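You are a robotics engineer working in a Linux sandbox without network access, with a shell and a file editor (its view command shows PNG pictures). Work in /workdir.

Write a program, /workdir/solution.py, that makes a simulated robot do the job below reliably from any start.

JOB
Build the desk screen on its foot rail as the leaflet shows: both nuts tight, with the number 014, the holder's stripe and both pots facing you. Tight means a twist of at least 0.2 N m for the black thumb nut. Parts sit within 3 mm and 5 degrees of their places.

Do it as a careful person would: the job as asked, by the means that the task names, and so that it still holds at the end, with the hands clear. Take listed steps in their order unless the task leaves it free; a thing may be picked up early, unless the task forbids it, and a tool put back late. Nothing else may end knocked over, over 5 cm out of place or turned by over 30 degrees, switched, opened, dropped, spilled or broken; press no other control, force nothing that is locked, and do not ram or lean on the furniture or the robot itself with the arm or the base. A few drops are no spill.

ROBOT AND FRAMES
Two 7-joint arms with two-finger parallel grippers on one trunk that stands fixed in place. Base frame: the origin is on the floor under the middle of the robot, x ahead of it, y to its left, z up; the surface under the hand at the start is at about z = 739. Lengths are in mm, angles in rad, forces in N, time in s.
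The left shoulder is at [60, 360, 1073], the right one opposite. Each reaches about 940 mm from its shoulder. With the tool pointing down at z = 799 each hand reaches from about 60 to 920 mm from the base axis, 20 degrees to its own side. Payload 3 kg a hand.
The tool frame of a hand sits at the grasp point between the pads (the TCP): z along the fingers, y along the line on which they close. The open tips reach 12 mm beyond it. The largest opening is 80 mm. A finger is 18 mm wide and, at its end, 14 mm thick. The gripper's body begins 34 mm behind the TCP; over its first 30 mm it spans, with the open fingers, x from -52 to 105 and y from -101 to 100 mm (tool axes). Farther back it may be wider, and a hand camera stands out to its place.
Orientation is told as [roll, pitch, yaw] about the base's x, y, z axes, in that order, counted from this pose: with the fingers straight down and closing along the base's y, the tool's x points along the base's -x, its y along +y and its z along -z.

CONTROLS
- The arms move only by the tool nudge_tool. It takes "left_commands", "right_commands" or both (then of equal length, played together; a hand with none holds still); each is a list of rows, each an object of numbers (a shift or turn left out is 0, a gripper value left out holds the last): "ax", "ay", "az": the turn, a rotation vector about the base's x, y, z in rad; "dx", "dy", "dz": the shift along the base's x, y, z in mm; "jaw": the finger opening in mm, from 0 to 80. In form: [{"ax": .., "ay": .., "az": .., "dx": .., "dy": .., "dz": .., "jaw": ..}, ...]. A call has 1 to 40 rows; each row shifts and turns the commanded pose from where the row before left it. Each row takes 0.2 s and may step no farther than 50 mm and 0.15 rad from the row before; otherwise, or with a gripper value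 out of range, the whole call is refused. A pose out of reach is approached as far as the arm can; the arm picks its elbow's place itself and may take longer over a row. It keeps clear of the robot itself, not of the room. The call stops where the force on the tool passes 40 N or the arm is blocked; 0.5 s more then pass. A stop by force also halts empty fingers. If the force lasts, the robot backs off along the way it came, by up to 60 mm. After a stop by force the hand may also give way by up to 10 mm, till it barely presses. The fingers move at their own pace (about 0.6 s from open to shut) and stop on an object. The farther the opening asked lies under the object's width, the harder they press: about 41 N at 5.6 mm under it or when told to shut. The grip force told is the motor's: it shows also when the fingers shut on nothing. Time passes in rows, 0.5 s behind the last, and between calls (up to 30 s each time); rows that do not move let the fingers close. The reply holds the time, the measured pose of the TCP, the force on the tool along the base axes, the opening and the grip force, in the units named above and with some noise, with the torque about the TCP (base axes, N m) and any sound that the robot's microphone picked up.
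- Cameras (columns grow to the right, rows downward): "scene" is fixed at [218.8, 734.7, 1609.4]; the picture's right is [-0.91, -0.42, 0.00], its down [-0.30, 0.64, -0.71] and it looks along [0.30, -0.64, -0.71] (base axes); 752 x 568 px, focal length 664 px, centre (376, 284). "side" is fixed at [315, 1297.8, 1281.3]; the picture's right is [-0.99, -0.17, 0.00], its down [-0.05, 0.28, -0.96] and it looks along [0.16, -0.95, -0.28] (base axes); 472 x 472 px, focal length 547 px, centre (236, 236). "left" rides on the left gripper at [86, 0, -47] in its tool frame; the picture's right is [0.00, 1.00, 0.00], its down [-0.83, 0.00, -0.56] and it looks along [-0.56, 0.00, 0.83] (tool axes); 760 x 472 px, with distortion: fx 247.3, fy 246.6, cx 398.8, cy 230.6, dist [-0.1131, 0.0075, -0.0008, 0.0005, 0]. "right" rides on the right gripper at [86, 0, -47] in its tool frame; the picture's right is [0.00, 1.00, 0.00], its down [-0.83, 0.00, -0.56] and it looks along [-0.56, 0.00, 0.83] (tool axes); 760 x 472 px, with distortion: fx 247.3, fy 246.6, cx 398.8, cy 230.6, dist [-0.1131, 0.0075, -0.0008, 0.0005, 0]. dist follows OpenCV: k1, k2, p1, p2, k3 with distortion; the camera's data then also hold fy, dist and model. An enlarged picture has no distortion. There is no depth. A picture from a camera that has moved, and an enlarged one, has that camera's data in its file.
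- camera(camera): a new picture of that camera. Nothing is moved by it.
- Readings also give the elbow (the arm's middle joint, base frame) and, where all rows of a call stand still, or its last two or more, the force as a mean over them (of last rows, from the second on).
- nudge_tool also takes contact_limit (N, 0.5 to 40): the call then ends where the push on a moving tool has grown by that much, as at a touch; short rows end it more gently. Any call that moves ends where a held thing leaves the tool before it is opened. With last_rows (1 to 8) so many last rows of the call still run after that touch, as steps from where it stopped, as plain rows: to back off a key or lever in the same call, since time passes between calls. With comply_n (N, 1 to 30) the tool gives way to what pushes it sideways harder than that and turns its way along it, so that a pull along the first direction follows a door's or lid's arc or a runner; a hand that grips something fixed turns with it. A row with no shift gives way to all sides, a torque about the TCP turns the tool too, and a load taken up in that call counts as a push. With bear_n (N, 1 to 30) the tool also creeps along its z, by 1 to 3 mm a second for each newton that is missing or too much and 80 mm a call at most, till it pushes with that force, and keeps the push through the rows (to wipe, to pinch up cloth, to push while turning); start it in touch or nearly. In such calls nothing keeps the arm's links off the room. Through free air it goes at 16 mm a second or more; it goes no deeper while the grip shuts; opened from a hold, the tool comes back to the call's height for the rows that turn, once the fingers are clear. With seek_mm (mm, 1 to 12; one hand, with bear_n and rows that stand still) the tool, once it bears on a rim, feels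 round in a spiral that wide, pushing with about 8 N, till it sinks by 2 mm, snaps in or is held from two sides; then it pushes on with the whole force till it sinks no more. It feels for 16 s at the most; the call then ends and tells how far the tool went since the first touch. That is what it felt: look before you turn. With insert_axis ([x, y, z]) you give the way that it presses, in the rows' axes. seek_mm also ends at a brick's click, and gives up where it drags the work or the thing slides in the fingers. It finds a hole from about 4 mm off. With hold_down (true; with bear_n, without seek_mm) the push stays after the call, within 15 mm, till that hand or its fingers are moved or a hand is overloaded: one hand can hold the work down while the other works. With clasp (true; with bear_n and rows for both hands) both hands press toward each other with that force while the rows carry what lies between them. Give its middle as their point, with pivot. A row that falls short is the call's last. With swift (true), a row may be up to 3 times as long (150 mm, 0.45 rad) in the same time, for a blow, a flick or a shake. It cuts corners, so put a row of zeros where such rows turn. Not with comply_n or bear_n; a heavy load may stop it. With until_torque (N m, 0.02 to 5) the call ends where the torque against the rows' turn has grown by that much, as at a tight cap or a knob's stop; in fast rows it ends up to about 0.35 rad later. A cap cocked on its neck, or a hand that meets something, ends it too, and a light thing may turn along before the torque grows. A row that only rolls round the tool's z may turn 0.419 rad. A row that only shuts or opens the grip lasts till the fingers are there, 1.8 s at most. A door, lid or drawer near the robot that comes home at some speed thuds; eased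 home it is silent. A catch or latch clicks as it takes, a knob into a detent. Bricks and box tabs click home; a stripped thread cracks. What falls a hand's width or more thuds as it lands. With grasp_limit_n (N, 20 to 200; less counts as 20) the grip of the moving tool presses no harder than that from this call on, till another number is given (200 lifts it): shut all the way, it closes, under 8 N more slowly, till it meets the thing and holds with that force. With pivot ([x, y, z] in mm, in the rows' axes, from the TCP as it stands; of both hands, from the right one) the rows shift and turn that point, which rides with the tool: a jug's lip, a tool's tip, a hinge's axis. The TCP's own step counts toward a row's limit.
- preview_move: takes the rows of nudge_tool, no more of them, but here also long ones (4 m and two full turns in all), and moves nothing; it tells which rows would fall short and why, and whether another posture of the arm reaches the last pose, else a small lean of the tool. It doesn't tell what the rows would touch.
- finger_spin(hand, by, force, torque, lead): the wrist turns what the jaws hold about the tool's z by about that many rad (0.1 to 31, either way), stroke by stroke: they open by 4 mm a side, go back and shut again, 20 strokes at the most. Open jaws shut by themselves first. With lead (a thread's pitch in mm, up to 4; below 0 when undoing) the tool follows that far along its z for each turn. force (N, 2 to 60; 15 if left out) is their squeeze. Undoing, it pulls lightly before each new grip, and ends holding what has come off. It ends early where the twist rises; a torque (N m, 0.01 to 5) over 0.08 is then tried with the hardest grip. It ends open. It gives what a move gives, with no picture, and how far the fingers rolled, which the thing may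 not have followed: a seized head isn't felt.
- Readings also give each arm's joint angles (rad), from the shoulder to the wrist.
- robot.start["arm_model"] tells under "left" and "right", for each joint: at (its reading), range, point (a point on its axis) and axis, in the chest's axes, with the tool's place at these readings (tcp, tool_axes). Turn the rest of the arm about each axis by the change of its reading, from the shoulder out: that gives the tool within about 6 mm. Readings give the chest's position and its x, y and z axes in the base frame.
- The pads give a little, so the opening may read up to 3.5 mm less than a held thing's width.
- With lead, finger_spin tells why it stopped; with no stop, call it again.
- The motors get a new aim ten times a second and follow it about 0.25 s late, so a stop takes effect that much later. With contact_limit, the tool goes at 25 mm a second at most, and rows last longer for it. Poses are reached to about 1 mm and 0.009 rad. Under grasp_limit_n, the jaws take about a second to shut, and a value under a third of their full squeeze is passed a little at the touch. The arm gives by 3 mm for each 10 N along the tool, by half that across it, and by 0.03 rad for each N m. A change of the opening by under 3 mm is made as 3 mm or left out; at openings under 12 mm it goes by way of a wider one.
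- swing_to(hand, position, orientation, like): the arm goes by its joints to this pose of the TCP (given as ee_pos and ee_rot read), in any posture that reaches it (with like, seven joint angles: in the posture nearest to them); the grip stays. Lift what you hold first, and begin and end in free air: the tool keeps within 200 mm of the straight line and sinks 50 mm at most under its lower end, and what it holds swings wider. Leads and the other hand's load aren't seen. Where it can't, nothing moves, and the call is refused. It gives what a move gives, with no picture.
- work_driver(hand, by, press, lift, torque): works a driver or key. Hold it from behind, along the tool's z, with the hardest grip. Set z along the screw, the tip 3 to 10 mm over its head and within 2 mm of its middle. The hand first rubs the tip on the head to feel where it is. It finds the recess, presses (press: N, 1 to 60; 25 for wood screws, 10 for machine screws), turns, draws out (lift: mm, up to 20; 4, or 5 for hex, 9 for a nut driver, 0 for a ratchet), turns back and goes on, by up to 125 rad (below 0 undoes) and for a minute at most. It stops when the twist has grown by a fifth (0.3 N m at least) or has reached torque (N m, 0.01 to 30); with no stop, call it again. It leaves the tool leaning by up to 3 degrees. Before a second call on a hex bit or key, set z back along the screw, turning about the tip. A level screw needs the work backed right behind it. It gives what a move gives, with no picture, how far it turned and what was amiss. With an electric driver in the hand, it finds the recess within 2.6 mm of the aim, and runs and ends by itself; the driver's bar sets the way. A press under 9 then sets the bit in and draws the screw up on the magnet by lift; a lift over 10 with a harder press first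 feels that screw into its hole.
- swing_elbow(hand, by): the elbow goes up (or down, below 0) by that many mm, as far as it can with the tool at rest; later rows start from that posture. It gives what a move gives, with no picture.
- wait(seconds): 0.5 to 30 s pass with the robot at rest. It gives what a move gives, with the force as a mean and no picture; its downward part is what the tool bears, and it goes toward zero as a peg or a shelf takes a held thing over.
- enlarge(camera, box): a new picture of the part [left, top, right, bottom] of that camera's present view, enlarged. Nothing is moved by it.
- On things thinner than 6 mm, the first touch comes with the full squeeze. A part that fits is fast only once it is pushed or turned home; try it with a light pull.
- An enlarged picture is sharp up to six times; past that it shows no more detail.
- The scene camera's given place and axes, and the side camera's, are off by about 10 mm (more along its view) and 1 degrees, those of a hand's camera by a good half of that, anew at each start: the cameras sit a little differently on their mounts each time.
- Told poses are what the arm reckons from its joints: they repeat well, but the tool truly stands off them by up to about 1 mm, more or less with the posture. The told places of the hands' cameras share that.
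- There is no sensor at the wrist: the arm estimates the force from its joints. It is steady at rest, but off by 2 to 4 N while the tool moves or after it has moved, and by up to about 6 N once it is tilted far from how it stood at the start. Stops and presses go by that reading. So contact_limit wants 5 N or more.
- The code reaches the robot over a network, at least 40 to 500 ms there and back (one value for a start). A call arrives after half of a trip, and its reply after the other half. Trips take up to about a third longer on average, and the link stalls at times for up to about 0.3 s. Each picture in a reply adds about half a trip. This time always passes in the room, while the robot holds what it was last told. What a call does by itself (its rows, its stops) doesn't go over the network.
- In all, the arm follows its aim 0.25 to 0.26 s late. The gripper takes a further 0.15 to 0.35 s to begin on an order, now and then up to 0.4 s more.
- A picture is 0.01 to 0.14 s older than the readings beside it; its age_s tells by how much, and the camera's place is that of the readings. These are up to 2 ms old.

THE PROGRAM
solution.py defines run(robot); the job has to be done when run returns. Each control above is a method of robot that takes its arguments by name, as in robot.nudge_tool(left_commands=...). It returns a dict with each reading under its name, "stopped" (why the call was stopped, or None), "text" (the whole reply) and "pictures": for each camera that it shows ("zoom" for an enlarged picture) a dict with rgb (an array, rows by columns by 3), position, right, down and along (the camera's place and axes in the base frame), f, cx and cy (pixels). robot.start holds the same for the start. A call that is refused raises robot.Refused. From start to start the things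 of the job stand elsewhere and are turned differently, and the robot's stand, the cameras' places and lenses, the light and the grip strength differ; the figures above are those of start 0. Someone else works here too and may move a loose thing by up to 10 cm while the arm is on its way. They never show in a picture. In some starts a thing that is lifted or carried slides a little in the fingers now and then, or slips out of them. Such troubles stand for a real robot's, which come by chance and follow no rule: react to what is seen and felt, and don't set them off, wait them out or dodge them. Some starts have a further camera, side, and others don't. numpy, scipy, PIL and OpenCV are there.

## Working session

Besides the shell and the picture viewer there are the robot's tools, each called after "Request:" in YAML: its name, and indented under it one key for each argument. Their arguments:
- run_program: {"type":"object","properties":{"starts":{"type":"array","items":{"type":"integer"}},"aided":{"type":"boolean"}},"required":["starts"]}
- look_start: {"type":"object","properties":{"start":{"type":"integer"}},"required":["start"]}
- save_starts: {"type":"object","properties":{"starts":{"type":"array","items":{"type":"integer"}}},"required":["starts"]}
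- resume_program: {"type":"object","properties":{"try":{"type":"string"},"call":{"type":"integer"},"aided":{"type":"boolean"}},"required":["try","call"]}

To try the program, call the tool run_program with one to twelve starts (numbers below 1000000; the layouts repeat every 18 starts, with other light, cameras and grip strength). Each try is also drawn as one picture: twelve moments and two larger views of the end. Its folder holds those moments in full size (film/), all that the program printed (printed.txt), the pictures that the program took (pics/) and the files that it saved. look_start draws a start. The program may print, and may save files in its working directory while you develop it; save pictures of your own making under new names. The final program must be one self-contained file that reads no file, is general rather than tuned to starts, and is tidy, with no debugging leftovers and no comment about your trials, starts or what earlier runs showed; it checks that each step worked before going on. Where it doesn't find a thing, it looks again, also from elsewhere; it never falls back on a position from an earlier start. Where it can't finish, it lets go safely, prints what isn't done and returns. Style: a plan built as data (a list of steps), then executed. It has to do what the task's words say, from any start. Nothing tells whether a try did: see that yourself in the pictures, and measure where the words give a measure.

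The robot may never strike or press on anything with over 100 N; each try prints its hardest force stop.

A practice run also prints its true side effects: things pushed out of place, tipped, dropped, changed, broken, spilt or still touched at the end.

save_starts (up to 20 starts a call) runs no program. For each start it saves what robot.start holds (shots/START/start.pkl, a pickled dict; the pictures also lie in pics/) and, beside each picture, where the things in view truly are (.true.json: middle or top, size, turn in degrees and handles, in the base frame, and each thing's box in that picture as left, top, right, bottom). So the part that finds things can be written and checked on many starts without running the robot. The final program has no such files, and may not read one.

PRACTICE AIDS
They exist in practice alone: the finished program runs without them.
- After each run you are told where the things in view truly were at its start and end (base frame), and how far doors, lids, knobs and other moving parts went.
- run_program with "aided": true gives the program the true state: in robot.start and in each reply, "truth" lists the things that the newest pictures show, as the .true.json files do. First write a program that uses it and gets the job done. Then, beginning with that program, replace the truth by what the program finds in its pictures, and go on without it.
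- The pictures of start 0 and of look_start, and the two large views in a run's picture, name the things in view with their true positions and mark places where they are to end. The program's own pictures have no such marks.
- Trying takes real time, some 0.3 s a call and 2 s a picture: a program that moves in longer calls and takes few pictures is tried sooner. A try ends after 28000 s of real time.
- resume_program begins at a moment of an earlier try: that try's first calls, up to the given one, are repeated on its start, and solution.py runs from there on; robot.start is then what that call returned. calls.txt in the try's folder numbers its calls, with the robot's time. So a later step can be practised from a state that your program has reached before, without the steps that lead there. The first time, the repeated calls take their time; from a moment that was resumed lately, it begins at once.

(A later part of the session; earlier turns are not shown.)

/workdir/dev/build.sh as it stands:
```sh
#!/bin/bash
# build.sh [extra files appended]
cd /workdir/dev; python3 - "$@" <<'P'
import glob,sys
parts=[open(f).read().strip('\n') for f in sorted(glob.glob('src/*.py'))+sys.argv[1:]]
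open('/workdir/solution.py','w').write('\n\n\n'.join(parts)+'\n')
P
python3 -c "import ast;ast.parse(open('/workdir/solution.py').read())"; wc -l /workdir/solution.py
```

Request:
run_program:
  starts: [114,115,116,117,118,119,120,121,122,123,124,103]

```text
start 114: the program ran to its end; ended at 2655 s after 1279 calls; force stops 0; side effects: none; picture: runs/038_start114/film.png
truly, at the start (base frame, mm): grooved post middle [352.0, -285.0, 863.0], turned -7.0 degrees; grooved post middle [443.0, -450.0, 863.0], turned 128.0 degrees; cloth panel middle [538.0, 380.0, 798.0], turned -27.0 degrees; cloth panel middle [508.0, 321.0, 798.0], turned -27.0 degrees; pocket rail middle [493.0, -4.0, 760.0], turned 71.0 degrees; green pen cup middle [720.0, -88.0, 781.0], turned 112.0 degrees; orange clip caddy middle [593.0, -140.0, 763.0], turned 158.0 degrees; top rail middle [383.0, -21.0, 752.0], turned -92.0 degrees; blue number holder middle [447.0, -277.0, 758.0], turned -66.0 degrees; figure zero tile middle [321.0, 87.0, 774.0], turned -88.0 degrees; figure one tile middle [322.0, 30.0, 774.0], turned -88.0 degrees; figure four tile middle [319.0, 149.0, 774.0], turned -88.0 degrees; black thumb nut middle [479.0, -389.0, 753.0], turned -5.0 degrees; black thumb nut middle [378.0, -466.0, 753.0], turned 84.0 degrees; post board middle [567.0, -364.0, 760.0], turned -96.0 degrees; tile stand middle [321.0, 87.0, 753.0], turned -88.0 degrees
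truly, at the end (base frame, mm): grooved post middle [538.0, -195.0, 878.0], turned 82.0 degrees; grooved post middle [576.0, 193.0, 878.0], turned -98.0 degrees; cloth panel middle [557.0, -1.0, 806.0], turned -95.0 degrees; cloth panel middle [557.0, -1.0, 925.0], turned -95.0 degrees; pocket rail middle [552.0, 0.0, 865.0], turned -95.0 degrees; green pen cup middle [516.0, -92.0, 838.0], turned -95.0 degrees; orange clip caddy middle [533.0, 98.0, 856.0], turned -95.0 degrees; top rail middle [557.0, 0.0, 977.0], turned -95.0 degrees; blue number holder middle [557.0, 0.0, 986.0], turned -95.0 degrees; figure zero tile middle [561.0, 38.0, 1012.0], turned -95.0 degrees; figure one tile middle [557.0, 1.0, 1012.0], turned -95.0 degrees; figure four tile middle [554.0, -37.0, 1012.0], turned -95.0 degrees; black thumb nut middle [576.0, 193.0, 991.0], turned 75.0 degrees; black thumb nut middle [538.0, -195.0, 991.0], turned 153.0 degrees
caddy: the caddy doesn't go in
The desk screen is built.

start 115: the program ran to its end; ended at 2432 s after 1075 calls; force stops 0; side effects: screen nut1 on the floor; picture: runs/038_start115/film.png
truly, at the start (base frame, mm): grooved post middle [668.0, -155.0, 865.0], turned 157.0 degrees; grooved post middle [469.0, -454.0, 865.0], turned 123.0 degrees; cloth panel middle [440.0, 449.0, 792.0], turned 14.0 degrees; cloth panel middle [458.0, 377.0, 792.0], turned 14.0 degrees; pocket rail middle [471.0, 62.0, 749.0], turned -77.0 degrees; green pen cup middle [671.0, -42.0, 773.0], turned 46.0 degrees; orange clip caddy middle [808.0, -96.0, 754.0], turned -142.0 degrees; top rail middle [395.0, -14.0, 741.0], turned -80.0 degrees; blue number holder middle [364.0, -183.0, 753.0], turned -83.0 degrees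; figure zero tile middle [306.0, 93.0, 765.0], turned -84.0 degrees; figure one tile middle [313.0, 29.0, 765.0], turned -84.0 degrees; figure four tile middle [298.0, 161.0, 765.0], turned -84.0 degrees; black thumb nut middle [521.0, -180.0, 742.0], turned 79.0 degrees; black thumb nut middle [642.0, -459.0, 742.0], turned 162.0 degrees; post board middle [690.0, -319.0, 749.0], turned -79.0 degrees; tile stand middle [306.0, 93.0, 741.0], turned -84.0 degrees
truly, at the end (base frame, mm): 
lower panel: the left arm stopped: stopped (left hand): the held thing left the tool; the commanded pose is now the measured one
lower panel: the caddy has slipped out of the fingers
lower panel: the panel has slipped out of the fingers
top rail: the top rail has slipped out of the fingers
left nut: the nut has slipped out of the fingers
right nut: the nut isn't where it was
right nut: the nut isn't where it was
right nut: the nut isn't where it was
right nut: the nut isn't where it was
right nut: the fingers have missed the nut
right nut: the nut isn't where it was
right nut: the nut isn't where it was
right nut: the fingers have missed the nut
right nut: the nut isn't under the hand
Not done: right nut, holder, tile 0, tile 1, tile 4, caddy, cup

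start 116: the program ran to its end; ended at 1929 s after 1007 calls; force stops 0; side effects: none; picture: runs/038_start116/film.png
truly, at the start (base frame, mm): grooved post middle [528.0, -131.0, 871.0], turned 175.0 degrees; grooved post middle [610.0, -329.0, 871.0], turned 56.0 degrees; cloth panel middle [659.0, 442.0, 803.0], turned 2.0 degrees; cloth panel middle [661.0, 372.0, 803.0], turned 2.0 degrees; pocket rail middle [762.0, -15.0, 763.0], turned -111.0 degrees; green pen cup middle [813.0, -312.0, 786.0], turned 111.0 degrees; orange clip caddy middle [579.0, -21.0, 767.0], turned -105.0 degrees; top rail middle [513.0, 81.0, 755.0], turned -96.0 degrees; blue number holder middle [652.0, 130.0, 762.0], turned -106.0 degrees; figure zero tile middle [475.0, 232.0, 778.0], turned -94.0 degrees; figure one tile middle [471.0, 173.0, 778.0], turned -94.0 degrees; figure four tile middle [479.0, 296.0, 778.0], turned -94.0 degrees; black thumb nut middle [530.0, -304.0, 756.0], turned 163.0 degrees; black thumb nut middle [440.0, -152.0, 756.0], turned -156.0 degrees; tile stand middle [475.0, 232.0, 756.0], turned -94.0 degrees; holder rest middle [439.0, -22.0, 756.0], turned -96.0 degrees
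truly, at the end (base frame, mm): grooved post middle [714.0, 262.0, 887.0], turned -99.0 degrees; grooved post middle [670.0, -141.0, 887.0], turned 82.0 degrees; cloth panel middle [692.0, 61.0, 811.0], turned -96.0 degrees; cloth panel middle [692.0, 61.0, 935.0], turned -96.0 degrees; pocket rail middle [686.0, 61.0, 873.0], turned -96.0 degrees; green pen cup middle [648.0, -35.0, 846.0], turned -96.0 degrees; orange clip caddy middle [668.0, 162.0, 864.0], turned -96.0 degrees; top rail middle [692.0, 61.0, 990.0], turned -96.0 degrees; blue number holder middle [692.0, 61.0, 999.0], turned -96.0 degrees; figure zero tile middle [697.0, 101.0, 1027.0], turned -96.0 degrees; figure one tile middle [692.0, 63.0, 1027.0], turned -96.0 degrees; figure four tile middle [687.0, 22.0, 1027.0], turned -96.0 degrees; black thumb nut middle [670.0, -141.0, 1005.0], turned 57.0 degrees; black thumb nut middle [714.0, 262.0, 1005.0], turned 57.0 degrees
The desk screen is built.

start 117: the program ran to its end; ended at 1925 s after 1022 calls; force stops 0; side effects: none; picture: runs/038_start117/film.png
truly, at the start (base frame, mm): grooved post middle [564.0, -303.0, 870.0], turned -89.0 degrees; grooved post middle [685.0, -196.0, 870.0], turned -24.0 degrees; cloth panel middle [515.0, 560.0, 802.0], turned 20.0 degrees; cloth panel middle [539.0, 495.0, 802.0], turned 20.0 degrees; pocket rail middle [579.0, 2.0, 762.0], turned 98.0 degrees; green pen cup middle [721.0, 116.0, 784.0], turned 96.0 degrees; orange clip caddy middle [860.0, -287.0, 766.0], turned 155.0 degrees; top rail middle [483.0, 166.0, 754.0], turned -82.0 degrees; blue number holder middle [423.0, 45.0, 765.0], turned -90.0 degrees; figure zero tile middle [370.0, 291.0, 777.0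], turned -67.0 degrees; figure one tile middle [393.0, 236.0, 777.0], turned -67.0 degrees; figure four tile middle [345.0, 351.0, 777.0], turned -67.0 degrees; black thumb nut middle [654.0, -269.0, 755.0], turned -80.0 degrees; black thumb nut middle [444.0, -82.0, 755.0], turned 75.0 degrees; post board middle [739.0, -160.0, 762.0], turned -79.0 degrees; tile stand middle [370.0, 291.0, 754.0], turned -67.0 degrees
truly, at the end (base frame, mm): grooved post middle [587.0, 384.0, 886.0], turned -82.0 degrees; grooved post middle [664.0, -15.0, 886.0], turned 98.0 degrees; cloth panel middle [626.0, 184.0, 810.0], turned -79.0 degrees; cloth panel middle [626.0, 184.0, 934.0], turned -79.0 degrees; pocket rail middle [620.0, 184.0, 872.0], turned -79.0 degrees; green pen cup middle [612.0, 80.0, 844.0], turned -79.0 degrees; orange clip caddy middle [572.0, 275.0, 862.0], turned -79.0 degrees; top rail middle [627.0, 184.0, 988.0], turned -79.0 degrees; blue number holder middle [627.0, 183.0, 998.0], turned -79.0 degrees; figure zero tile middle [620.0, 222.0, 1025.0], turned -79.0 degrees; figure one tile middle [627.0, 184.0, 1025.0], turned -79.0 degrees; figure four tile middle [635.0, 145.0, 1025.0], turned -79.0 degrees; black thumb nut middle [664.0, -15.0, 1003.0], turned 145.0 degrees; black thumb nut middle [587.0, 384.0, 1003.0], turned -71.0 degrees
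left nut: the nut isn't under the hand
The desk screen is built.

start 118: the program ran to its end; ended at 2052 s after 1081 calls; force stops 0; side effects: none; picture: runs/038_start118/film.png
truly, at the start (base frame, mm): grooved post middle [516.0, -326.0, 867.0], turned -53.0 degrees; grooved post middle [644.0, -564.0, 757.0], turned -1.0 degrees; cloth panel middle [640.0, 466.0, 799.0], turned -13.0 degrees; cloth panel middle [625.0, 399.0, 799.0], turned -13.0 degrees; pocket rail middle [747.0, 33.0, 760.0], turned -76.0 degrees; green pen cup middle [557.0, -247.0, 782.0], turned 119.0 degrees; orange clip caddy middle [902.0, -117.0, 764.0], turned 69.0 degrees; top rail middle [551.0, 75.0, 752.0], turned -101.0 degrees; blue number holder middle [440.0, -190.0, 763.0], turned 96.0 degrees; figure zero tile middle [451.0, 132.0, 774.0], turned -87.0 degrees; figure one tile middle [454.0, 73.0, 774.0], turned -87.0 degrees; figure four tile middle [449.0, 196.0, 774.0], turned -87.0 degrees; black thumb nut middle [747.0, -217.0, 753.0], turned 77.0 degrees; black thumb nut middle [517.0, -405.0, 753.0], turned 38.0 degrees; post board middle [666.0, -356.0, 760.0], turned -89.0 degrees; tile stand middle [451.0, 132.0, 752.0], turned -87.0 degrees
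truly, at the end (base frame, mm): grooved post middle [670.0, 239.0, 882.0], turned -95.0 degrees; grooved post middle [656.0, -162.0, 882.0], turned 85.0 degrees; cloth panel middle [663.0, 39.0, 930.0], turned -92.0 degrees; cloth panel middle [663.0, 38.0, 807.0], turned -92.0 degrees; pocket rail middle [657.0, 39.0, 869.0], turned -92.0 degrees; green pen cup middle [626.0, -58.0, 841.0], turned -92.0 degrees; orange clip caddy middle [631.0, 138.0, 859.0], turned -92.0 degrees; top rail middle [663.0, 40.0, 984.0], turned 88.0 degrees; blue number holder middle [663.0, 39.0, 993.0], turned -92.0 degrees; figure zero tile middle [664.0, 78.0, 1020.0], turned -92.0 degrees; figure one tile middle [664.0, 40.0, 1020.0], turned -92.0 degrees; figure four tile middle [663.0, -1.0, 1020.0], turned -92.0 degrees; black thumb nut middle [670.0, 239.0, 999.0], turned -92.0 degrees; black thumb nut middle [656.0, -162.0, 999.0], turned 111.0 degrees
The desk screen is built.

start 119: the program ran to its end; ended at 2118 s after 1128 calls; force stops 0; side effects: none; picture: runs/038_start119/film.png
truly, at the start (base frame, mm): grooved post middle [764.0, -197.0, 866.0], turned 0.0 degrees; grooved post middle [525.0, -430.0, 866.0], turned 53.0 degrees; cloth panel middle [688.0, 333.0, 797.0], turned -14.0 degrees; cloth panel middle [671.0, 265.0, 797.0], turned -14.0 degrees; pocket rail middle [621.0, -26.0, 756.0], turned -96.0 degrees; green pen cup middle [869.0, -136.0, 779.0], turned 46.0 degrees; orange clip caddy middle [444.0, -376.0, 760.0], turned -20.0 degrees; top rail middle [517.0, -51.0, 748.0], turned -92.0 degrees; blue number holder middle [399.0, -179.0, 753.0], turned -97.0 degrees; figure zero tile middle [452.0, 58.0, 772.0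], turned -99.0 degrees; figure one tile middle [442.0, -2.0, 772.0], turned -99.0 degrees; figure four tile middle [462.0, 123.0, 772.0], turned -99.0 degrees; black thumb nut middle [617.0, -288.0, 749.0], turned 37.0 degrees; black thumb nut middle [551.0, -348.0, 749.0], turned -86.0 degrees; tile stand middle [452.0, 58.0, 749.0], turned -99.0 degrees; panel stand middle [680.0, 299.0, 757.0], turned -104.0 degrees
truly, at the end (base frame, mm): grooved post middle [680.0, -245.0, 883.0], turned 84.0 degrees; grooved post middle [710.0, 167.0, 883.0], turned 84.0 degrees; cloth panel middle [696.0, -39.0, 805.0], turned -94.0 degrees; cloth panel middle [695.0, -39.0, 932.0], turned -94.0 degrees; pocket rail middle [690.0, -38.0, 868.0], turned -94.0 degrees; green pen cup middle [655.0, -137.0, 840.0], turned -94.0 degrees; orange clip caddy middle [667.0, 65.0, 859.0], turned -94.0 degrees; top rail middle [695.0, -39.0, 987.0], turned -94.0 degrees; blue number holder middle [695.0, -39.0, 997.0], turned -94.0 degrees; figure zero tile middle [699.0, 1.0, 1025.0], turned -95.0 degrees; figure one tile middle [695.0, -38.0, 1025.0], turned -95.0 degrees; figure four tile middle [692.0, -79.0, 1025.0], turned -94.0 degrees; black thumb nut middle [680.0, -245.0, 1002.0], turned 10.0 degrees; black thumb nut middle [710.0, 167.0, 1002.0], turned -179.0 degrees
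The desk screen is built.

start 120: the program ran to its end; ended at 2261 s after 1018 calls; force stops 0; side effects: none; picture: runs/038_start120/film.png
truly, at the start (base frame, mm): grooved post middle [585.0, -219.0, 864.0], turned 109.0 degrees; grooved post middle [671.0, -431.0, 864.0], turned -164.0 degrees; cloth panel middle [564.0, 460.0, 800.0], turned 12.0 degrees; cloth panel middle [578.0, 397.0, 800.0], turned 12.0 degrees; pocket rail middle [546.0, 57.0, 763.0], turned 89.0 degrees; green pen cup middle [617.0, -42.0, 784.0], turned -91.0 degrees; orange clip caddy middle [420.0, -289.0, 766.0], turned 88.0 degrees; top rail middle [486.0, 8.0, 755.0], turned -93.0 degrees; blue number holder middle [384.0, -104.0, 761.0], turned 87.0 degrees; figure zero tile middle [417.0, 120.0, 777.0], turned -81.0 degrees; figure one tile middle [425.0, 65.0, 777.0], turned -81.0 degrees; figure four tile middle [407.0, 180.0, 777.0], turned -81.0 degrees; black thumb nut middle [495.0, -386.0, 756.0], turned 45.0 degrees; black thumb nut middle [692.0, -102.0, 756.0], turned -109.0 degrees; tile stand middle [417.0, 120.0, 756.0], turned -81.0 degrees; holder rest middle [420.0, -82.0, 756.0], turned -90.0 degrees
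truly, at the end (base frame, mm): grooved post middle [664.0, 218.0, 879.0], turned 87.0 degrees; grooved post middle [662.0, -164.0, 879.0], turned -93.0 degrees; cloth panel middle [663.0, 27.0, 924.0], turned -90.0 degrees; cloth panel middle [663.0, 27.0, 808.0], turned -90.0 degrees; pocket rail middle [658.0, 27.0, 866.0], turned -90.0 degrees; green pen cup middle [631.0, -66.0, 840.0], turned -90.0 degrees; orange clip caddy middle [630.0, 121.0, 857.0], turned -90.0 degrees; top rail middle [663.0, 28.0, 976.0], turned -90.0 degrees; blue number holder middle [662.0, 28.0, 985.0], turned -90.0 degrees; figure zero tile middle [662.0, 66.0, 1010.0], turned -90.0 degrees; figure one tile middle [663.0, 29.0, 1010.0], turned -90.0 degrees; figure four tile middle [662.0, -9.0, 1010.0], turned -90.0 degrees; black thumb nut middle [662.0, -164.0, 990.0], turned -92.0 degrees; black thumb nut middle [664.0, 218.0, 990.0], turned 100.0 degrees
right nut: the nut isn't under the hand
The desk screen is built.

start 121: the program ran to its end; ended at 1966 s after 967 calls; force stops 0; side effects: none; picture: runs/038_start121/film.png
truly, at the start (base frame, mm): grooved post middle [343.0, -213.0, 870.0], turned 173.0 degrees; grooved post middle [666.0, -37.0, 870.0], turned 0.0 degrees; cloth panel middle [461.0, 529.0, 799.0], turned 10.0 degrees; cloth panel middle [473.0, 458.0, 799.0], turned 10.0 degrees; pocket rail middle [425.0, 77.0, 758.0], turned -81.0 degrees; green pen cup middle [491.0, -193.0, 781.0], turned -15.0 degrees; orange clip caddy middle [550.0, -388.0, 762.0], turned -95.0 degrees; top rail middle [679.0, 142.0, 749.0], turned -81.0 degrees; blue number holder middle [335.0, -64.0, 759.0], turned -91.0 degrees; figure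 zero tile middle [289.0, 266.0, 773.0], turned -92.0 degrees; figure one tile middle [288.0, 204.0, 773.0], turned -92.0 degrees; figure four tile middle [291.0, 333.0, 773.0], turned -92.0 degrees; black thumb nut middle [623.0, 95.0, 750.0], turned 90.0 degrees; black thumb nut middle [512.0, -283.0, 750.0], turned 30.0 degrees; post board middle [640.0, -225.0, 758.0], turned -84.0 degrees; tile stand middle [289.0, 266.0, 750.0], turned -92.0 degrees
truly, at the end (base frame, mm): grooved post middle [579.0, -82.0, 886.0], turned -86.0 degrees; grooved post middle [533.0, 337.0, 886.0], turned -87.0 degrees; cloth panel middle [556.0, 127.0, 807.0], turned -84.0 degrees; cloth panel middle [556.0, 128.0, 936.0], turned -83.0 degrees; pocket rail middle [550.0, 127.0, 872.0], turned -83.0 degrees; green pen cup middle [533.0, 21.0, 843.0], turned -83.0 degrees; orange clip caddy middle [508.0, 226.0, 862.0], turned -83.0 degrees; top rail middle [556.0, 128.0, 993.0], turned -83.0 degrees; blue number holder middle [556.0, 128.0, 1003.0], turned -84.0 degrees; figure zero tile middle [551.0, 169.0, 1031.0], turned -84.0 degrees; figure one tile middle [556.0, 129.0, 1031.0], turned -84.0 degrees; figure four tile middle [561.0, 87.0, 1031.0], turned -84.0 degrees; black thumb nut middle [579.0, -82.0, 1008.0], turned 64.0 degrees
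left post: the left arm stopped: stopped in row 7 (left hand): the held thing left the tool; the commanded pose is now the measured one
The desk screen is built.

start 122: the program ran to its end; ended at 2138 s after 1067 calls; force stops 0; side effects: none; picture: runs/038_start122/film.png
truly, at the start (base frame, mm): grooved post middle [784.0, -135.0, 861.0], turned -171.0 degrees; grooved post middle [655.0, -337.0, 861.0], turned 36.0 degrees; cloth panel middle [431.0, 480.0, 791.0], turned 22.0 degrees; cloth panel middle [459.0, 414.0, 791.0], turned 22.0 degrees; pocket rail middle [516.0, 66.0, 750.0], turned -74.0 degrees; green pen cup middle [735.0, 135.0, 773.0], turned 8.0 degrees; orange clip caddy middle [481.0, -289.0, 754.0], turned 142.0 degrees; top rail middle [454.0, -1.0, 742.0], turned -79.0 degrees; blue number holder middle [414.0, -121.0, 754.0], turned -81.0 degrees; figure zero tile middle [363.0, 130.0, 765.0], turned -77.0 degrees; figure one tile middle [377.0, 70.0, 765.0], turned -77.0 degrees; figure four tile middle [348.0, 194.0, 765.0], turned -77.0 degrees; black thumb nut middle [639.0, -414.0, 743.0], turned -153.0 degrees; black thumb nut middle [579.0, -316.0, 743.0], turned -127.0 degrees; holder rest middle [414.0, -121.0, 743.0], turned -81.0 degrees; post board middle [719.0, -251.0, 750.0], turned -77.0 degrees
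truly, at the end (base frame, mm): grooved post middle [640.0, -114.0, 877.0], turned -79.0 degrees; grooved post middle [544.0, 292.0, 877.0], turned 101.0 degrees; cloth panel middle [592.0, 89.0, 927.0], turned -77.0 degrees; cloth panel middle [592.0, 89.0, 800.0], turned -77.0 degrees; pocket rail middle [586.0, 88.0, 863.0], turned -77.0 degrees; green pen cup middle [582.0, -18.0, 835.0], turned -77.0 degrees; orange clip caddy middle [533.0, 180.0, 854.0], turned -77.0 degrees; top rail middle [592.0, 90.0, 983.0], turned -77.0 degrees; blue number holder middle [592.0, 90.0, 993.0], turned -77.0 degrees; figure zero tile middle [583.0, 130.0, 1021.0], turned -77.0 degrees; figure one tile middle [592.0, 91.0, 1021.0], turned -77.0 degrees; figure four tile middle [601.0, 50.0, 1021.0], turned -77.0 degrees; black thumb nut middle [544.0, 292.0, 999.0], turned -6.0 degrees; black thumb nut middle [640.0, -114.0, 999.0], turned -48.0 degrees
The desk screen is built.

start 123: the program ran to its end; ended at 1875 s after 1009 calls; force stops 0; side effects: none; picture: runs/038_start123/film.png
truly, at the start (base frame, mm): grooved post middle [684.0, -271.0, 868.0], turned -3.0 degrees; grooved post middle [722.0, -364.0, 868.0], turned 87.0 degrees; cloth panel middle [522.0, 513.0, 797.0], turned 19.0 degrees; cloth panel middle [545.0, 444.0, 797.0], turned 19.0 degrees; pocket rail middle [483.0, 109.0, 755.0], turned -85.0 degrees; green pen cup middle [531.0, -190.0, 779.0], turned -49.0 degrees; orange clip caddy middle [714.0, -143.0, 759.0], turned -168.0 degrees; top rail middle [434.0, 37.0, 747.0], turned -85.0 degrees; blue number holder middle [366.0, -146.0, 756.0], turned -111.0 degrees; figure zero tile middle [363.0, 163.0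, 771.0], turned -80.0 degrees; figure one tile middle [374.0, 102.0, 771.0], turned -80.0 degrees; figure four tile middle [352.0, 230.0, 771.0], turned -80.0 degrees; black thumb nut middle [440.0, -261.0, 748.0], turned 78.0 degrees; black thumb nut middle [551.0, -68.0, 748.0], turned 25.0 degrees; post board middle [633.0, -314.0, 755.0], turned -82.0 degrees; tile stand middle [363.0, 163.0, 747.0], turned -80.0 degrees
truly, at the end (base frame, mm): grooved post middle [619.0, -120.0, 885.0], turned 92.0 degrees; grooved post middle [583.0, 305.0, 885.0], turned 92.0 degrees; cloth panel middle [601.0, 93.0, 936.0], turned -85.0 degrees; cloth panel middle [601.0, 93.0, 806.0], turned -85.0 degrees; pocket rail middle [595.0, 93.0, 871.0], turned -85.0 degrees; green pen cup middle [575.0, -14.0, 841.0], turned -85.0 degrees; orange clip caddy middle [555.0, 194.0, 861.0], turned -85.0 degrees; top rail middle [602.0, 93.0, 993.0], turned -85.0 degrees; blue number holder middle [602.0, 94.0, 1003.0], turned -85.0 degrees; figure zero tile middle [598.0, 136.0, 1032.0], turned -85.0 degrees; figure one tile middle [601.0, 95.0, 1032.0], turned -85.0 degrees; figure four tile middle [605.0, 53.0, 1032.0], turned -85.0 degrees; black thumb nut middle [583.0, 305.0, 1009.0], turned -145.0 degrees; black thumb nut middle [619.0, -119.0, 1009.0], turned -16.0 degrees
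The desk screen is built.

start 124: the program ran to its end; ended at 2021 s after 1058 calls; force stops 0; side effects: none; picture: runs/038_start124/film.png
truly, at the start (base frame, mm): grooved post middle [914.0, -351.0, 755.0], turned -45.0 degrees; grooved post middle [646.0, -374.0, 854.0], turned -9.0 degrees; cloth panel middle [477.0, 503.0, 791.0], turned 13.0 degrees; cloth panel middle [491.0, 440.0, 791.0], turned 13.0 degrees; pocket rail middle [595.0, 193.0, 754.0], turned -69.0 degrees; green pen cup middle [548.0, -264.0, 774.0], turned 61.0 degrees; orange clip caddy middle [680.0, -278.0, 757.0], turned -100.0 degrees; top rail middle [511.0, 49.0, 746.0], turned -76.0 degrees; blue number holder middle [476.0, -106.0, 757.0], turned -71.0 degrees; figure zero tile middle [423.0, 106.0, 768.0], turned -66.0 degrees; figure one tile middle [446.0, 55.0, 768.0], turned -66.0 degrees; figure four tile middle [399.0, 161.0, 768.0], turned -66.0 degrees; black thumb nut middle [846.0, 37.0, 747.0], turned -163.0 degrees; black thumb nut middle [826.0, -382.0, 747.0], turned -74.0 degrees; tile stand middle [423.0, 106.0, 747.0], turned -66.0 degrees; holder rest middle [476.0, -106.0, 747.0], turned -71.0 degrees
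truly, at the end (base frame, mm): grooved post middle [732.0, -74.0, 869.0], turned -77.0 degrees; grooved post middle [634.0, 292.0, 869.0], turned 103.0 degrees; cloth panel middle [683.0, 109.0, 914.0], turned -75.0 degrees; cloth panel middle [683.0, 109.0, 799.0], turned -75.0 degrees; pocket rail middle [678.0, 107.0, 856.0], turned -75.0 degrees; green pen cup middle [677.0, 12.0, 830.0], turned -75.0 degrees; orange clip caddy middle [628.0, 189.0, 847.0], turned -75.0 degrees; top rail middle [683.0, 108.0, 965.0], turned -75.0 degrees; blue number holder middle [683.0, 108.0, 974.0], turned -75.0 degrees; figure zero tile middle [673.0, 144.0, 999.0], turned -75.0 degrees; figure one tile middle [683.0, 108.0, 999.0], turned -75.0 degrees; figure four tile middle [693.0, 72.0, 999.0], turned -75.0 degrees; black thumb nut middle [634.0, 292.0, 979.0], turned 95.0 degrees; black thumb nut middle [732.0, -74.0, 979.0], turned -134.0 degrees
The desk screen is built.

start 103: the program ran to its end; ended at 1864 s after 1025 calls; force stops 0; side effects: none; picture: runs/038_start103/film.png
truly, at the start (base frame, mm): grooved post middle [343.0, -213.0, 870.0], turned 173.0 degrees; grooved post middle [666.0, -37.0, 870.0], turned 0.0 degrees; cloth panel middle [461.0, 529.0, 799.0], turned 10.0 degrees; cloth panel middle [473.0, 458.0, 799.0], turned 10.0 degrees; pocket rail middle [425.0, 77.0, 758.0], turned -81.0 degrees; green pen cup middle [491.0, -193.0, 781.0], turned -15.0 degrees; orange clip caddy middle [550.0, -388.0, 762.0], turned -95.0 degrees; top rail middle [679.0, 142.0, 749.0], turned -81.0 degrees; blue number holder middle [335.0, -64.0, 759.0], turned -91.0 degrees; figure zero tile middle [289.0, 266.0,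 773.0], turned -92.0 degrees; figure one tile middle [288.0, 204.0, 773.0], turned -92.0 degrees; figure four tile middle [291.0, 333.0, 773.0], turned -92.0 degrees; black thumb nut middle [623.0, 95.0, 750.0], turned 90.0 degrees; black thumb nut middle [512.0, -283.0, 750.0], turned 30.0 degrees; panel stand middle [467.0, 494.0, 759.0], turned -80.0 degrees; tile stand middle [289.0, 266.0, 750.0], turned -92.0 degrees
truly, at the end (base frame, mm): grooved post middle [579.0, -82.0, 886.0], turned -86.0 degrees; grooved post middle [533.0, 337.0, 886.0], turned -86.0 degrees; cloth panel middle [556.0, 127.0, 807.0], turned -83.0 degrees; cloth panel middle [556.0, 128.0, 936.0], turned -84.0 degrees; pocket rail middle [550.0, 127.0, 872.0], turned -84.0 degrees; green pen cup middle [533.0, 22.0, 843.0], turned -84.0 degrees; orange clip caddy middle [508.0, 226.0, 862.0], turned -84.0 degrees; top rail middle [557.0, 128.0, 993.0], turned -84.0 degrees; blue number holder middle [558.0, 128.0, 1003.0], turned -83.0 degrees; figure zero tile middle [553.0, 168.0, 1031.0], turned -83.0 degrees; figure one tile middle [557.0, 129.0, 1031.0], turned -84.0 degrees; figure four tile middle [563.0, 87.0, 1031.0], turned -84.0 degrees; black thumb nut middle [579.0, -81.0, 1008.0], turned -179.0 degrees; black thumb nut middle [533.0, 337.0, 1008.0], turned -127.0 degrees
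The desk screen is built.
```

```bash
cd /workdir; dev/lg 038_start115 "MOVE left nut" 16 "bring\|search\|MOVE" 150; echo; dev/lg 038_start114 "MOVE caddy" 22 "search\|MOVE\|stop\|bring True" 130; echo; dev/lg 038_start121 "MOVE left nut" 40 | grep "height\|screwed\|twist" | head -8
```

```text
[1172 c570] study nut merit 0.64 [0.3 0.4 0. -0. -0. -37.2] low 0.0 o038
[1172 c570] CARRY left nut: nut from [642. -459. 743.] right w28.6 tilt 0>0 at [-0. -0. 16.] cost 4.9 SEAT
[1194 c580] took w 28.4 F [0.3 -0.1 -0.4] o039
[1198 c582] right  4 (right hand): the held thing left the tool; the commanded pose is now the F [0.6 0.2 -0.9] M [100. -30. 150.] w 0.0 
[1198 c582] PRINT left nut: the nut has slipped out of the fingers
[1200 c583] right None F [0. 0.2 -0.9] M [80. -90. 130.] w 24.0 heard: thud, thud
[1239 c610] survey o040 size 1.058 table 733.2 [True, True] nut:59[521 -180] nut!15 cup:44[540 -325] cay:40[453 -27] hor:66[364 -183] ti4:24[298 162] 
[1284 c632] survey o041 size 1.058 table 733.2 [True, True] nut:61[521 -180] nut:18[733 -572] cup:45[540 -325] cay:41[453 -27] hor:64[364 -183] ti4:28
[1319 c643] study nut merit 0.58 [0.6 -0.3 0. 0. 0. 81.5] low 0.0 o042
[1319 c643] CARRY left nut: nut from [521. -180. 743.] right w28.6 tilt 0>0 at [-0. 0. 16.] cost 5.5 SEAT
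[1337 c652] took w 28.4 F [0.5 -0.4 0.2] o043
[1360 c666] sight off 1.4 shifts [-0.9 0.6 0.7] [-0.7 0.2 0.1] [-1.5 0.3 -0.3] [1.1 -0.2 0. ] [-0.1 -0.3 0. ] [0.8 -0.6 -0. ] o044
[1373 c674] slide_in True [-0.1 0.4 7.7 -2.1 -1.3 1.5]
[1390 c675] stop finger_spin right None F [1.3 0.7 -0.7] M [100. 60. 150.] w 44.3 fingers rolled: 2.496 strokes: 3
[1390 c676] nut height 7.3 o045
[1456 c678] stop finger_spin right None F [1.8 1.1 -1.4] M [-120. -150. 80.] w 44.3 fingers rolled: 17.453 strokes: 7

[2003 c904] study caddy merit 0.65 [-0.5 0.1 -0. -0. 0. 4.5] low -0.0 o071
[2003 c904] CARRY caddy: caddy from [771. -407. 764.] right w53.0 tilt 28>28 at [0. -10. 29.] cost 7.6 SEAT
[2022 c913] took w 53.2 F [-0.2 -1.6 0.7] o072
[2030 c917] swing right dt 1.7 err 0.14
[2045 c925] swing left dt 2.5 err 0.15
[2049 c929] sight off 2.4 shifts [0. -0.3 0.5] [-0.7 0.2 0. ] [-0.6 0.2 0.1] o073
[2068 c938] bring False [-0.3 0.6 6.6 1.8 4.7 -8.7] F [-0.9 -0.4 0.2] M [0. -70. 30.]
[2068 c938] slide_in False [-0.3 0.6 18.5 1.8 4.7 -8.7]
[2080 c946] swing left dt 1.8 err 0.15
[2083 c950] sight off 0.9 shifts [-0.5 -0.5 0.7] [-0.9 0.2 0.1] [-0.8 0.3 -0.2] o074
[2101 c959] bring False [0.7 0.1 5.7 0.9 -0.5 -1.1] F [-1.3 -0.9 0.9] M [150. -150. 50.]
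[2101 c959] slide_in False [0.7 0.1 17.6 0.9 -0.5 -1.1]
[2117 c967] swing left dt 2.4 err 0.15
[2120 c971] sight off 0.7 shifts [-0.4 -0.5 0.7] [-0.6 0.1 -0. ] [-0.6 0. -0.1] o075
[2138 c980] bring False [1. 0.8 4.5 2.6 1.1 -2.4] F [-0.9 -1.6 1.9] M [-10. 0. 80.]
[2138 c981] hangs_back -0.0 o076
[2140 c982] bring False [0.2 -0.3 8.8 7.6 -0.7 -5.4] F [-2.9 -3.6 2.6] M [160. -210. 90.]
[2140 c982] slide_in False [0.2 -0.3 14.8 7.6 -0.7 -5.4]
[2153 c990] swing left dt 1.7 err 0.15
[2156 c994] sight off 3.0 shifts [-0.5 -0.7 0.7] [-0.6 0.1 -0. ] [-0.8 -0.3 -0. ] o077
[2174 c1003] bring False [-1.2 -0.5 6.6 0.4 1.4 -0.8] F [-1.8 -2.1 1.7] M [360. 70. 160.]
[2174 c1003] slide_in False [-1.2 -0.5 18.5 0.4 1.4 -0.8]

[820 c471] nut height 5.4 o033
[885 c474] nut height 2.4 o034
[947 c477] nut height -0.9 o035
[986 c479] stop finger_spin left the twist at the wrist rose to the torque asked for F [0.1 -0.5 -1.6] M [220. 170. -50.] w 43.7 fingers rolled: 4.363 strokes: 4
[986 c480] nut height 0.6 o036
[995 c484] twist [30. 220. 310.]
[1022 c485] stop finger_spin left the twist at the wrist rose to the torque asked for F [-0.6 -0.8 -0.9] M [230. 30. -30.] w 42.4 fingers rolled: 3.229 strokes: 4
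[1022 c485] screwed: tcp over goal 17.0 M [230. 30. -30.]
```

```bash
cd /workdir; dev/lg 038_start114 "MOVE caddy" 200 "search\|stop\|bring\|swing\|sight\|hangs" 130 | sed -n '7,20p'; python3 dev/mont.py tmp/v.jpg 1 0.6 1.0 runs/038_start114/o074*.jpg; dev/lg 038_start115 "MOVE right nut" 200 "search\|stop\|bring\|swing\|MOVE\|survey" 130 | head -20; cat dev/src/26_steps.py | sed -n 1,34p; cat dev/src/80_run.py
```

```text
[2140 c982] slide_in False [0.2 -0.3 14.8 7.6 -0.7 -5.4]
[2174 c1003] slide_in False [-1.2 -0.5 18.5 0.4 1.4 -0.8]
[2204 c1022] slide_in False [-1.1 -0.3 18.2 -0.6 -0.3 0. ]
[2235 c1041] slide_in False [0.2 -0.3 16.6 4.9 4.5 -1.3]
[2265 c1060] slide_in False [0.2 -1.1 18.7 -2.7 0.3 -1.1]
[2268 c1062] PRINT caddy: the caddy doesn't go in
[2268 c1062] MOVE caddy real 2024 cpu 171
[2268 c1062] CARRY caddy: caddy from [519. 97. 901.] right w53.0 tilt 28>28 at [0. -10. 29.] cost 8.4 SEAT
[2300 c1082] slide_in False [-1. 0.1 18.5 0.9 2.6 -2.2]
[2335 c1104] slide_in True [-0. -0.2 -0.4 1.6 4.4 -5. ]
[2350 c1115] confirm caddy merit 0.70 [-0.2 0.1 -1.5 51. -19.6 1.1] low 90.6 o084
[2350 c1115] MOVE cup real 2100 cpu 176
[2374 c1127] study cup merit 0.61 [0.7 -0.3 -0. -0. -0. -0.1] low -0.0 o085
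[2374 c1127] CARRY cup: cup from [443. 284. 781.] left w53.0 tilt 34>34 at [0. -10. 64.] cost 6.8 SEAT
[1640 c703] study nut merit 0.15 [7.4 -0. -7.8 -0. -3136.4 0. ] low -0.0 o049
[1640 c703] PRINT right nut: the nut isn't where it was
[1711 c736] study nut merit 0.18 [-1.2 -7.6 0. -0. 0. 43.4] low 0.0 o051
[1711 c736] PRINT right nut: the nut isn't where it was
[1792 c774] study nut merit 0.18 [-2.8 3. -3.7 3132.5 238.7 0. ] low 0.0 o053
[1792 c774] PRINT right nut: the nut isn't where it was
[1870 c809] study nut merit 0.26 [6.4 3.5 0. -0. -0. -2.4] low 0.0 o055
[1870 c809] PRINT right nut: the nut isn't where it was
[1948 c845] study nut merit 0.34 [0. -1.1 0. -0. -0. -22.6] low 0.0 o057
[1948 c845] CARRY right nut: nut from [795. -563. 743.] right w28.6 tilt 0>0 at [-0. -0. 16.] cost 4.6 SEAT
[1966 c854] took w 0.0 F [0.4 -0.1 -0.7] o058
[1966 c854] PRINT right nut: the fingers have missed the nut
[2045 c892] study nut merit 0.27 [5.2 -0. 0. 0. -0. -25.6] low 0.0 o060
[2045 c892] PRINT right nut: the nut isn't where it was
[2118 c927] study nut merit 0.20 [-6.8 3.6 -3.7 3139.6 111.9 -0. ] low -0.0 o062
[2118 c927] PRINT right nut: the nut isn't where it was
[2287 c1008] study nut merit 0.41 [-27. 1.2 18.6 103.4 234.1 1846.1] low 17.3 o066
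[2287 c1008] CARRY right nut: nut from [891. -548. 763.] right w28.6 tilt 29>23 at [-1. -0. 18.] cost 12.0 to [701. -452.] up [0. 
[2313 c1018] took w 0.0 F [0.2 -1.8 -0.8] o067
[2313 c1018] PRINT right nut: the fingers have missed the nut
# ---------------------------------------------------------------- the plan: the leaflet's steps in their order

@dataclass(frozen=True)
class Step:
    name: str
    kind: str     # the part that goes in
    place: tuple  # where it ends, from the middle of the foot rail's underside
    seat: str     # the part that takes it
    depth: float  # how far it slides down into or onto that part
    joints: tuple = ((0, 0, 0),)  # its points that meet the seat first
    ahead: float = 0.0  # how far in front of its place it comes down, till the joints nearly meet


def both_ends(x):
    return (-x, 0, 0), (x, 0, 0)


DECK = RAIL_TOP + POST_TOP + TOP_RAIL_TOP
PLAN = [
    Step("left post", "post", (-SPIGOT_X, 0, RAIL_TOP), "foot rail", SPIGOT_TOP - RAIL_TOP),
    Step("right post", "post", (SPIGOT_X, 0, RAIL_TOP), "foot rail", SPIGOT_TOP - RAIL_TOP),
    Step("lower panel", "panel", (0, 0, RAIL_TOP), "post", POST_TOP, both_ends(195)),
    Step("pocket rail", "pocket rail", (0, 0, RAIL_TOP + PANEL_TOP), "post", POST_TOP - PANEL_TOP, both_ends(195)),
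    Step("upper panel", "panel", (0, 0, RAIL_TOP + PANEL_TOP + POCKET_RAIL_TOP), "post",
         POST_TOP - PANEL_TOP - POCKET_RAIL_TOP, both_ends(195)),
    Step("top rail", "top rail", (0, 0, RAIL_TOP + POST_TOP), "post", STUD_TOP - POST_TOP, both_ends(SPIGOT_X)),
    Step("left nut", "nut", (-SPIGOT_X, 0, DECK), "top rail", STUD_TOP - POST_TOP - TOP_RAIL_TOP),
    Step("right nut", "nut", (SPIGOT_X, 0, DECK), "top rail", STUD_TOP - POST_TOP - TOP_RAIL_TOP),
    Step("holder", "holder", (0, 0, DECK), "top rail", PEG_LENGTH, ((0, 0, -PEG_LENGTH),)),
    *[Step(kind, kind, (x, 0, DECK + SLOT_FLOOR), "holder", HOLDER_TOP - SLOT_FLOOR) for kind, (x, _) in TILES.items()],
    *[Step(kind, kind, (x, -39.7, RAIL_TOP + PANEL_TOP + POCKET_TOP + 4 - top), "pocket rail", HOOK - 4,
           ((0, 28.3, top - HOOK),), ahead=9) for kind, (x, top, _) in POTS.items()],
]
LAST_STEP = {step.kind: step for step in PLAN}
def run(robot):
    builder = Builder(robot)
    try:
        builder.search()
        for _ in range(3):
            if not all(builder.perform(step) for step in PLAN) or builder.review():
                break
    except Exception as error:
        print(f"The work was broken off: {error!r}")
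    builder.stand_clear()
    undone = [step.name for step in PLAN if not builder.part_of(step)]
    undone += [f"tightening the {name}" for name in builder.slack]
    print("Not done: " + ", ".join(undone) if undone else "The desk screen is built.")
```

View /workdir/tmp/v.jpg

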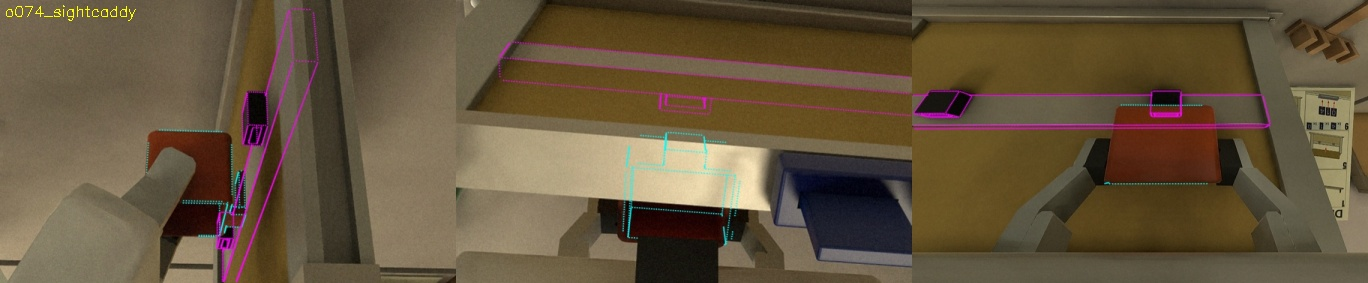

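```bash
cd /workdir/dev; ./build.sh; cd ..; md5sum solution.py; cp solution.py tmp/final_ctx11.py; python3 -m pyflakes solution.py 2>&1 | head; awk 'length>120' solution.py | wc -l; grep -n "open(\|pickle\|import \|print(" solution.py; grep -n -i "trial\|debug\|todo\|earlier run\|start [0-9]" solution.py; sed -n 1,15p solution.py
```

```text
2522 /workdir/solution.py
6bc73b11a53b5d5134de5bcb07c4bc85  solution.py
python3.13: No module named pyflakes
0
7:import itertools
8:from contextlib import contextmanager, suppress
9:from dataclasses import dataclass
10:from functools import cached_property
12:import cv2
13:import numpy as np
14:from scipy import ndimage
15:from scipy.spatial.transform import Rotation
785:def footprint(boxes):
948:        return ndimage.binary_closing(((flat == 2).sum(0) > (flat == 1).sum(0)) | footprint(movable.grown(8)))
1737:        room = CELL * ndimage.distance_transform_edt(world.bare & ~footprint(others[heights.min(1) < 50]))
1741:            tall, height = footprint(others[heights.max(1) > 42]), 2 * np.abs(up) @ shape.hull.half[0]
2481:                print(f"{step.name}: {trouble}")
2518:        print(f"The work was broken off: {error!r}")
2522:    print("Not done: " + ", ".join(undone) if undone else "The desk screen is built.")
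"""Builds the desk screen on its foot rail as the leaflet shows.

PLAN lists the leaflet's steps. The hands' cameras survey the table, and models of the parts are fitted to the
pictures (World). For each step the Planner chooses a hand, a grip and a free way, if need be by way of the table.
The Builder carries that out: it sights the held part over its seat, lowers it by feel and checks that it is in.
"""
import itertools
from contextlib import contextmanager, suppress
from dataclasses import dataclass
from functools import cached_property

import cv2
import numpy as np
from scipy import ndimage
from scipy.spatial.transform import Rotation
```

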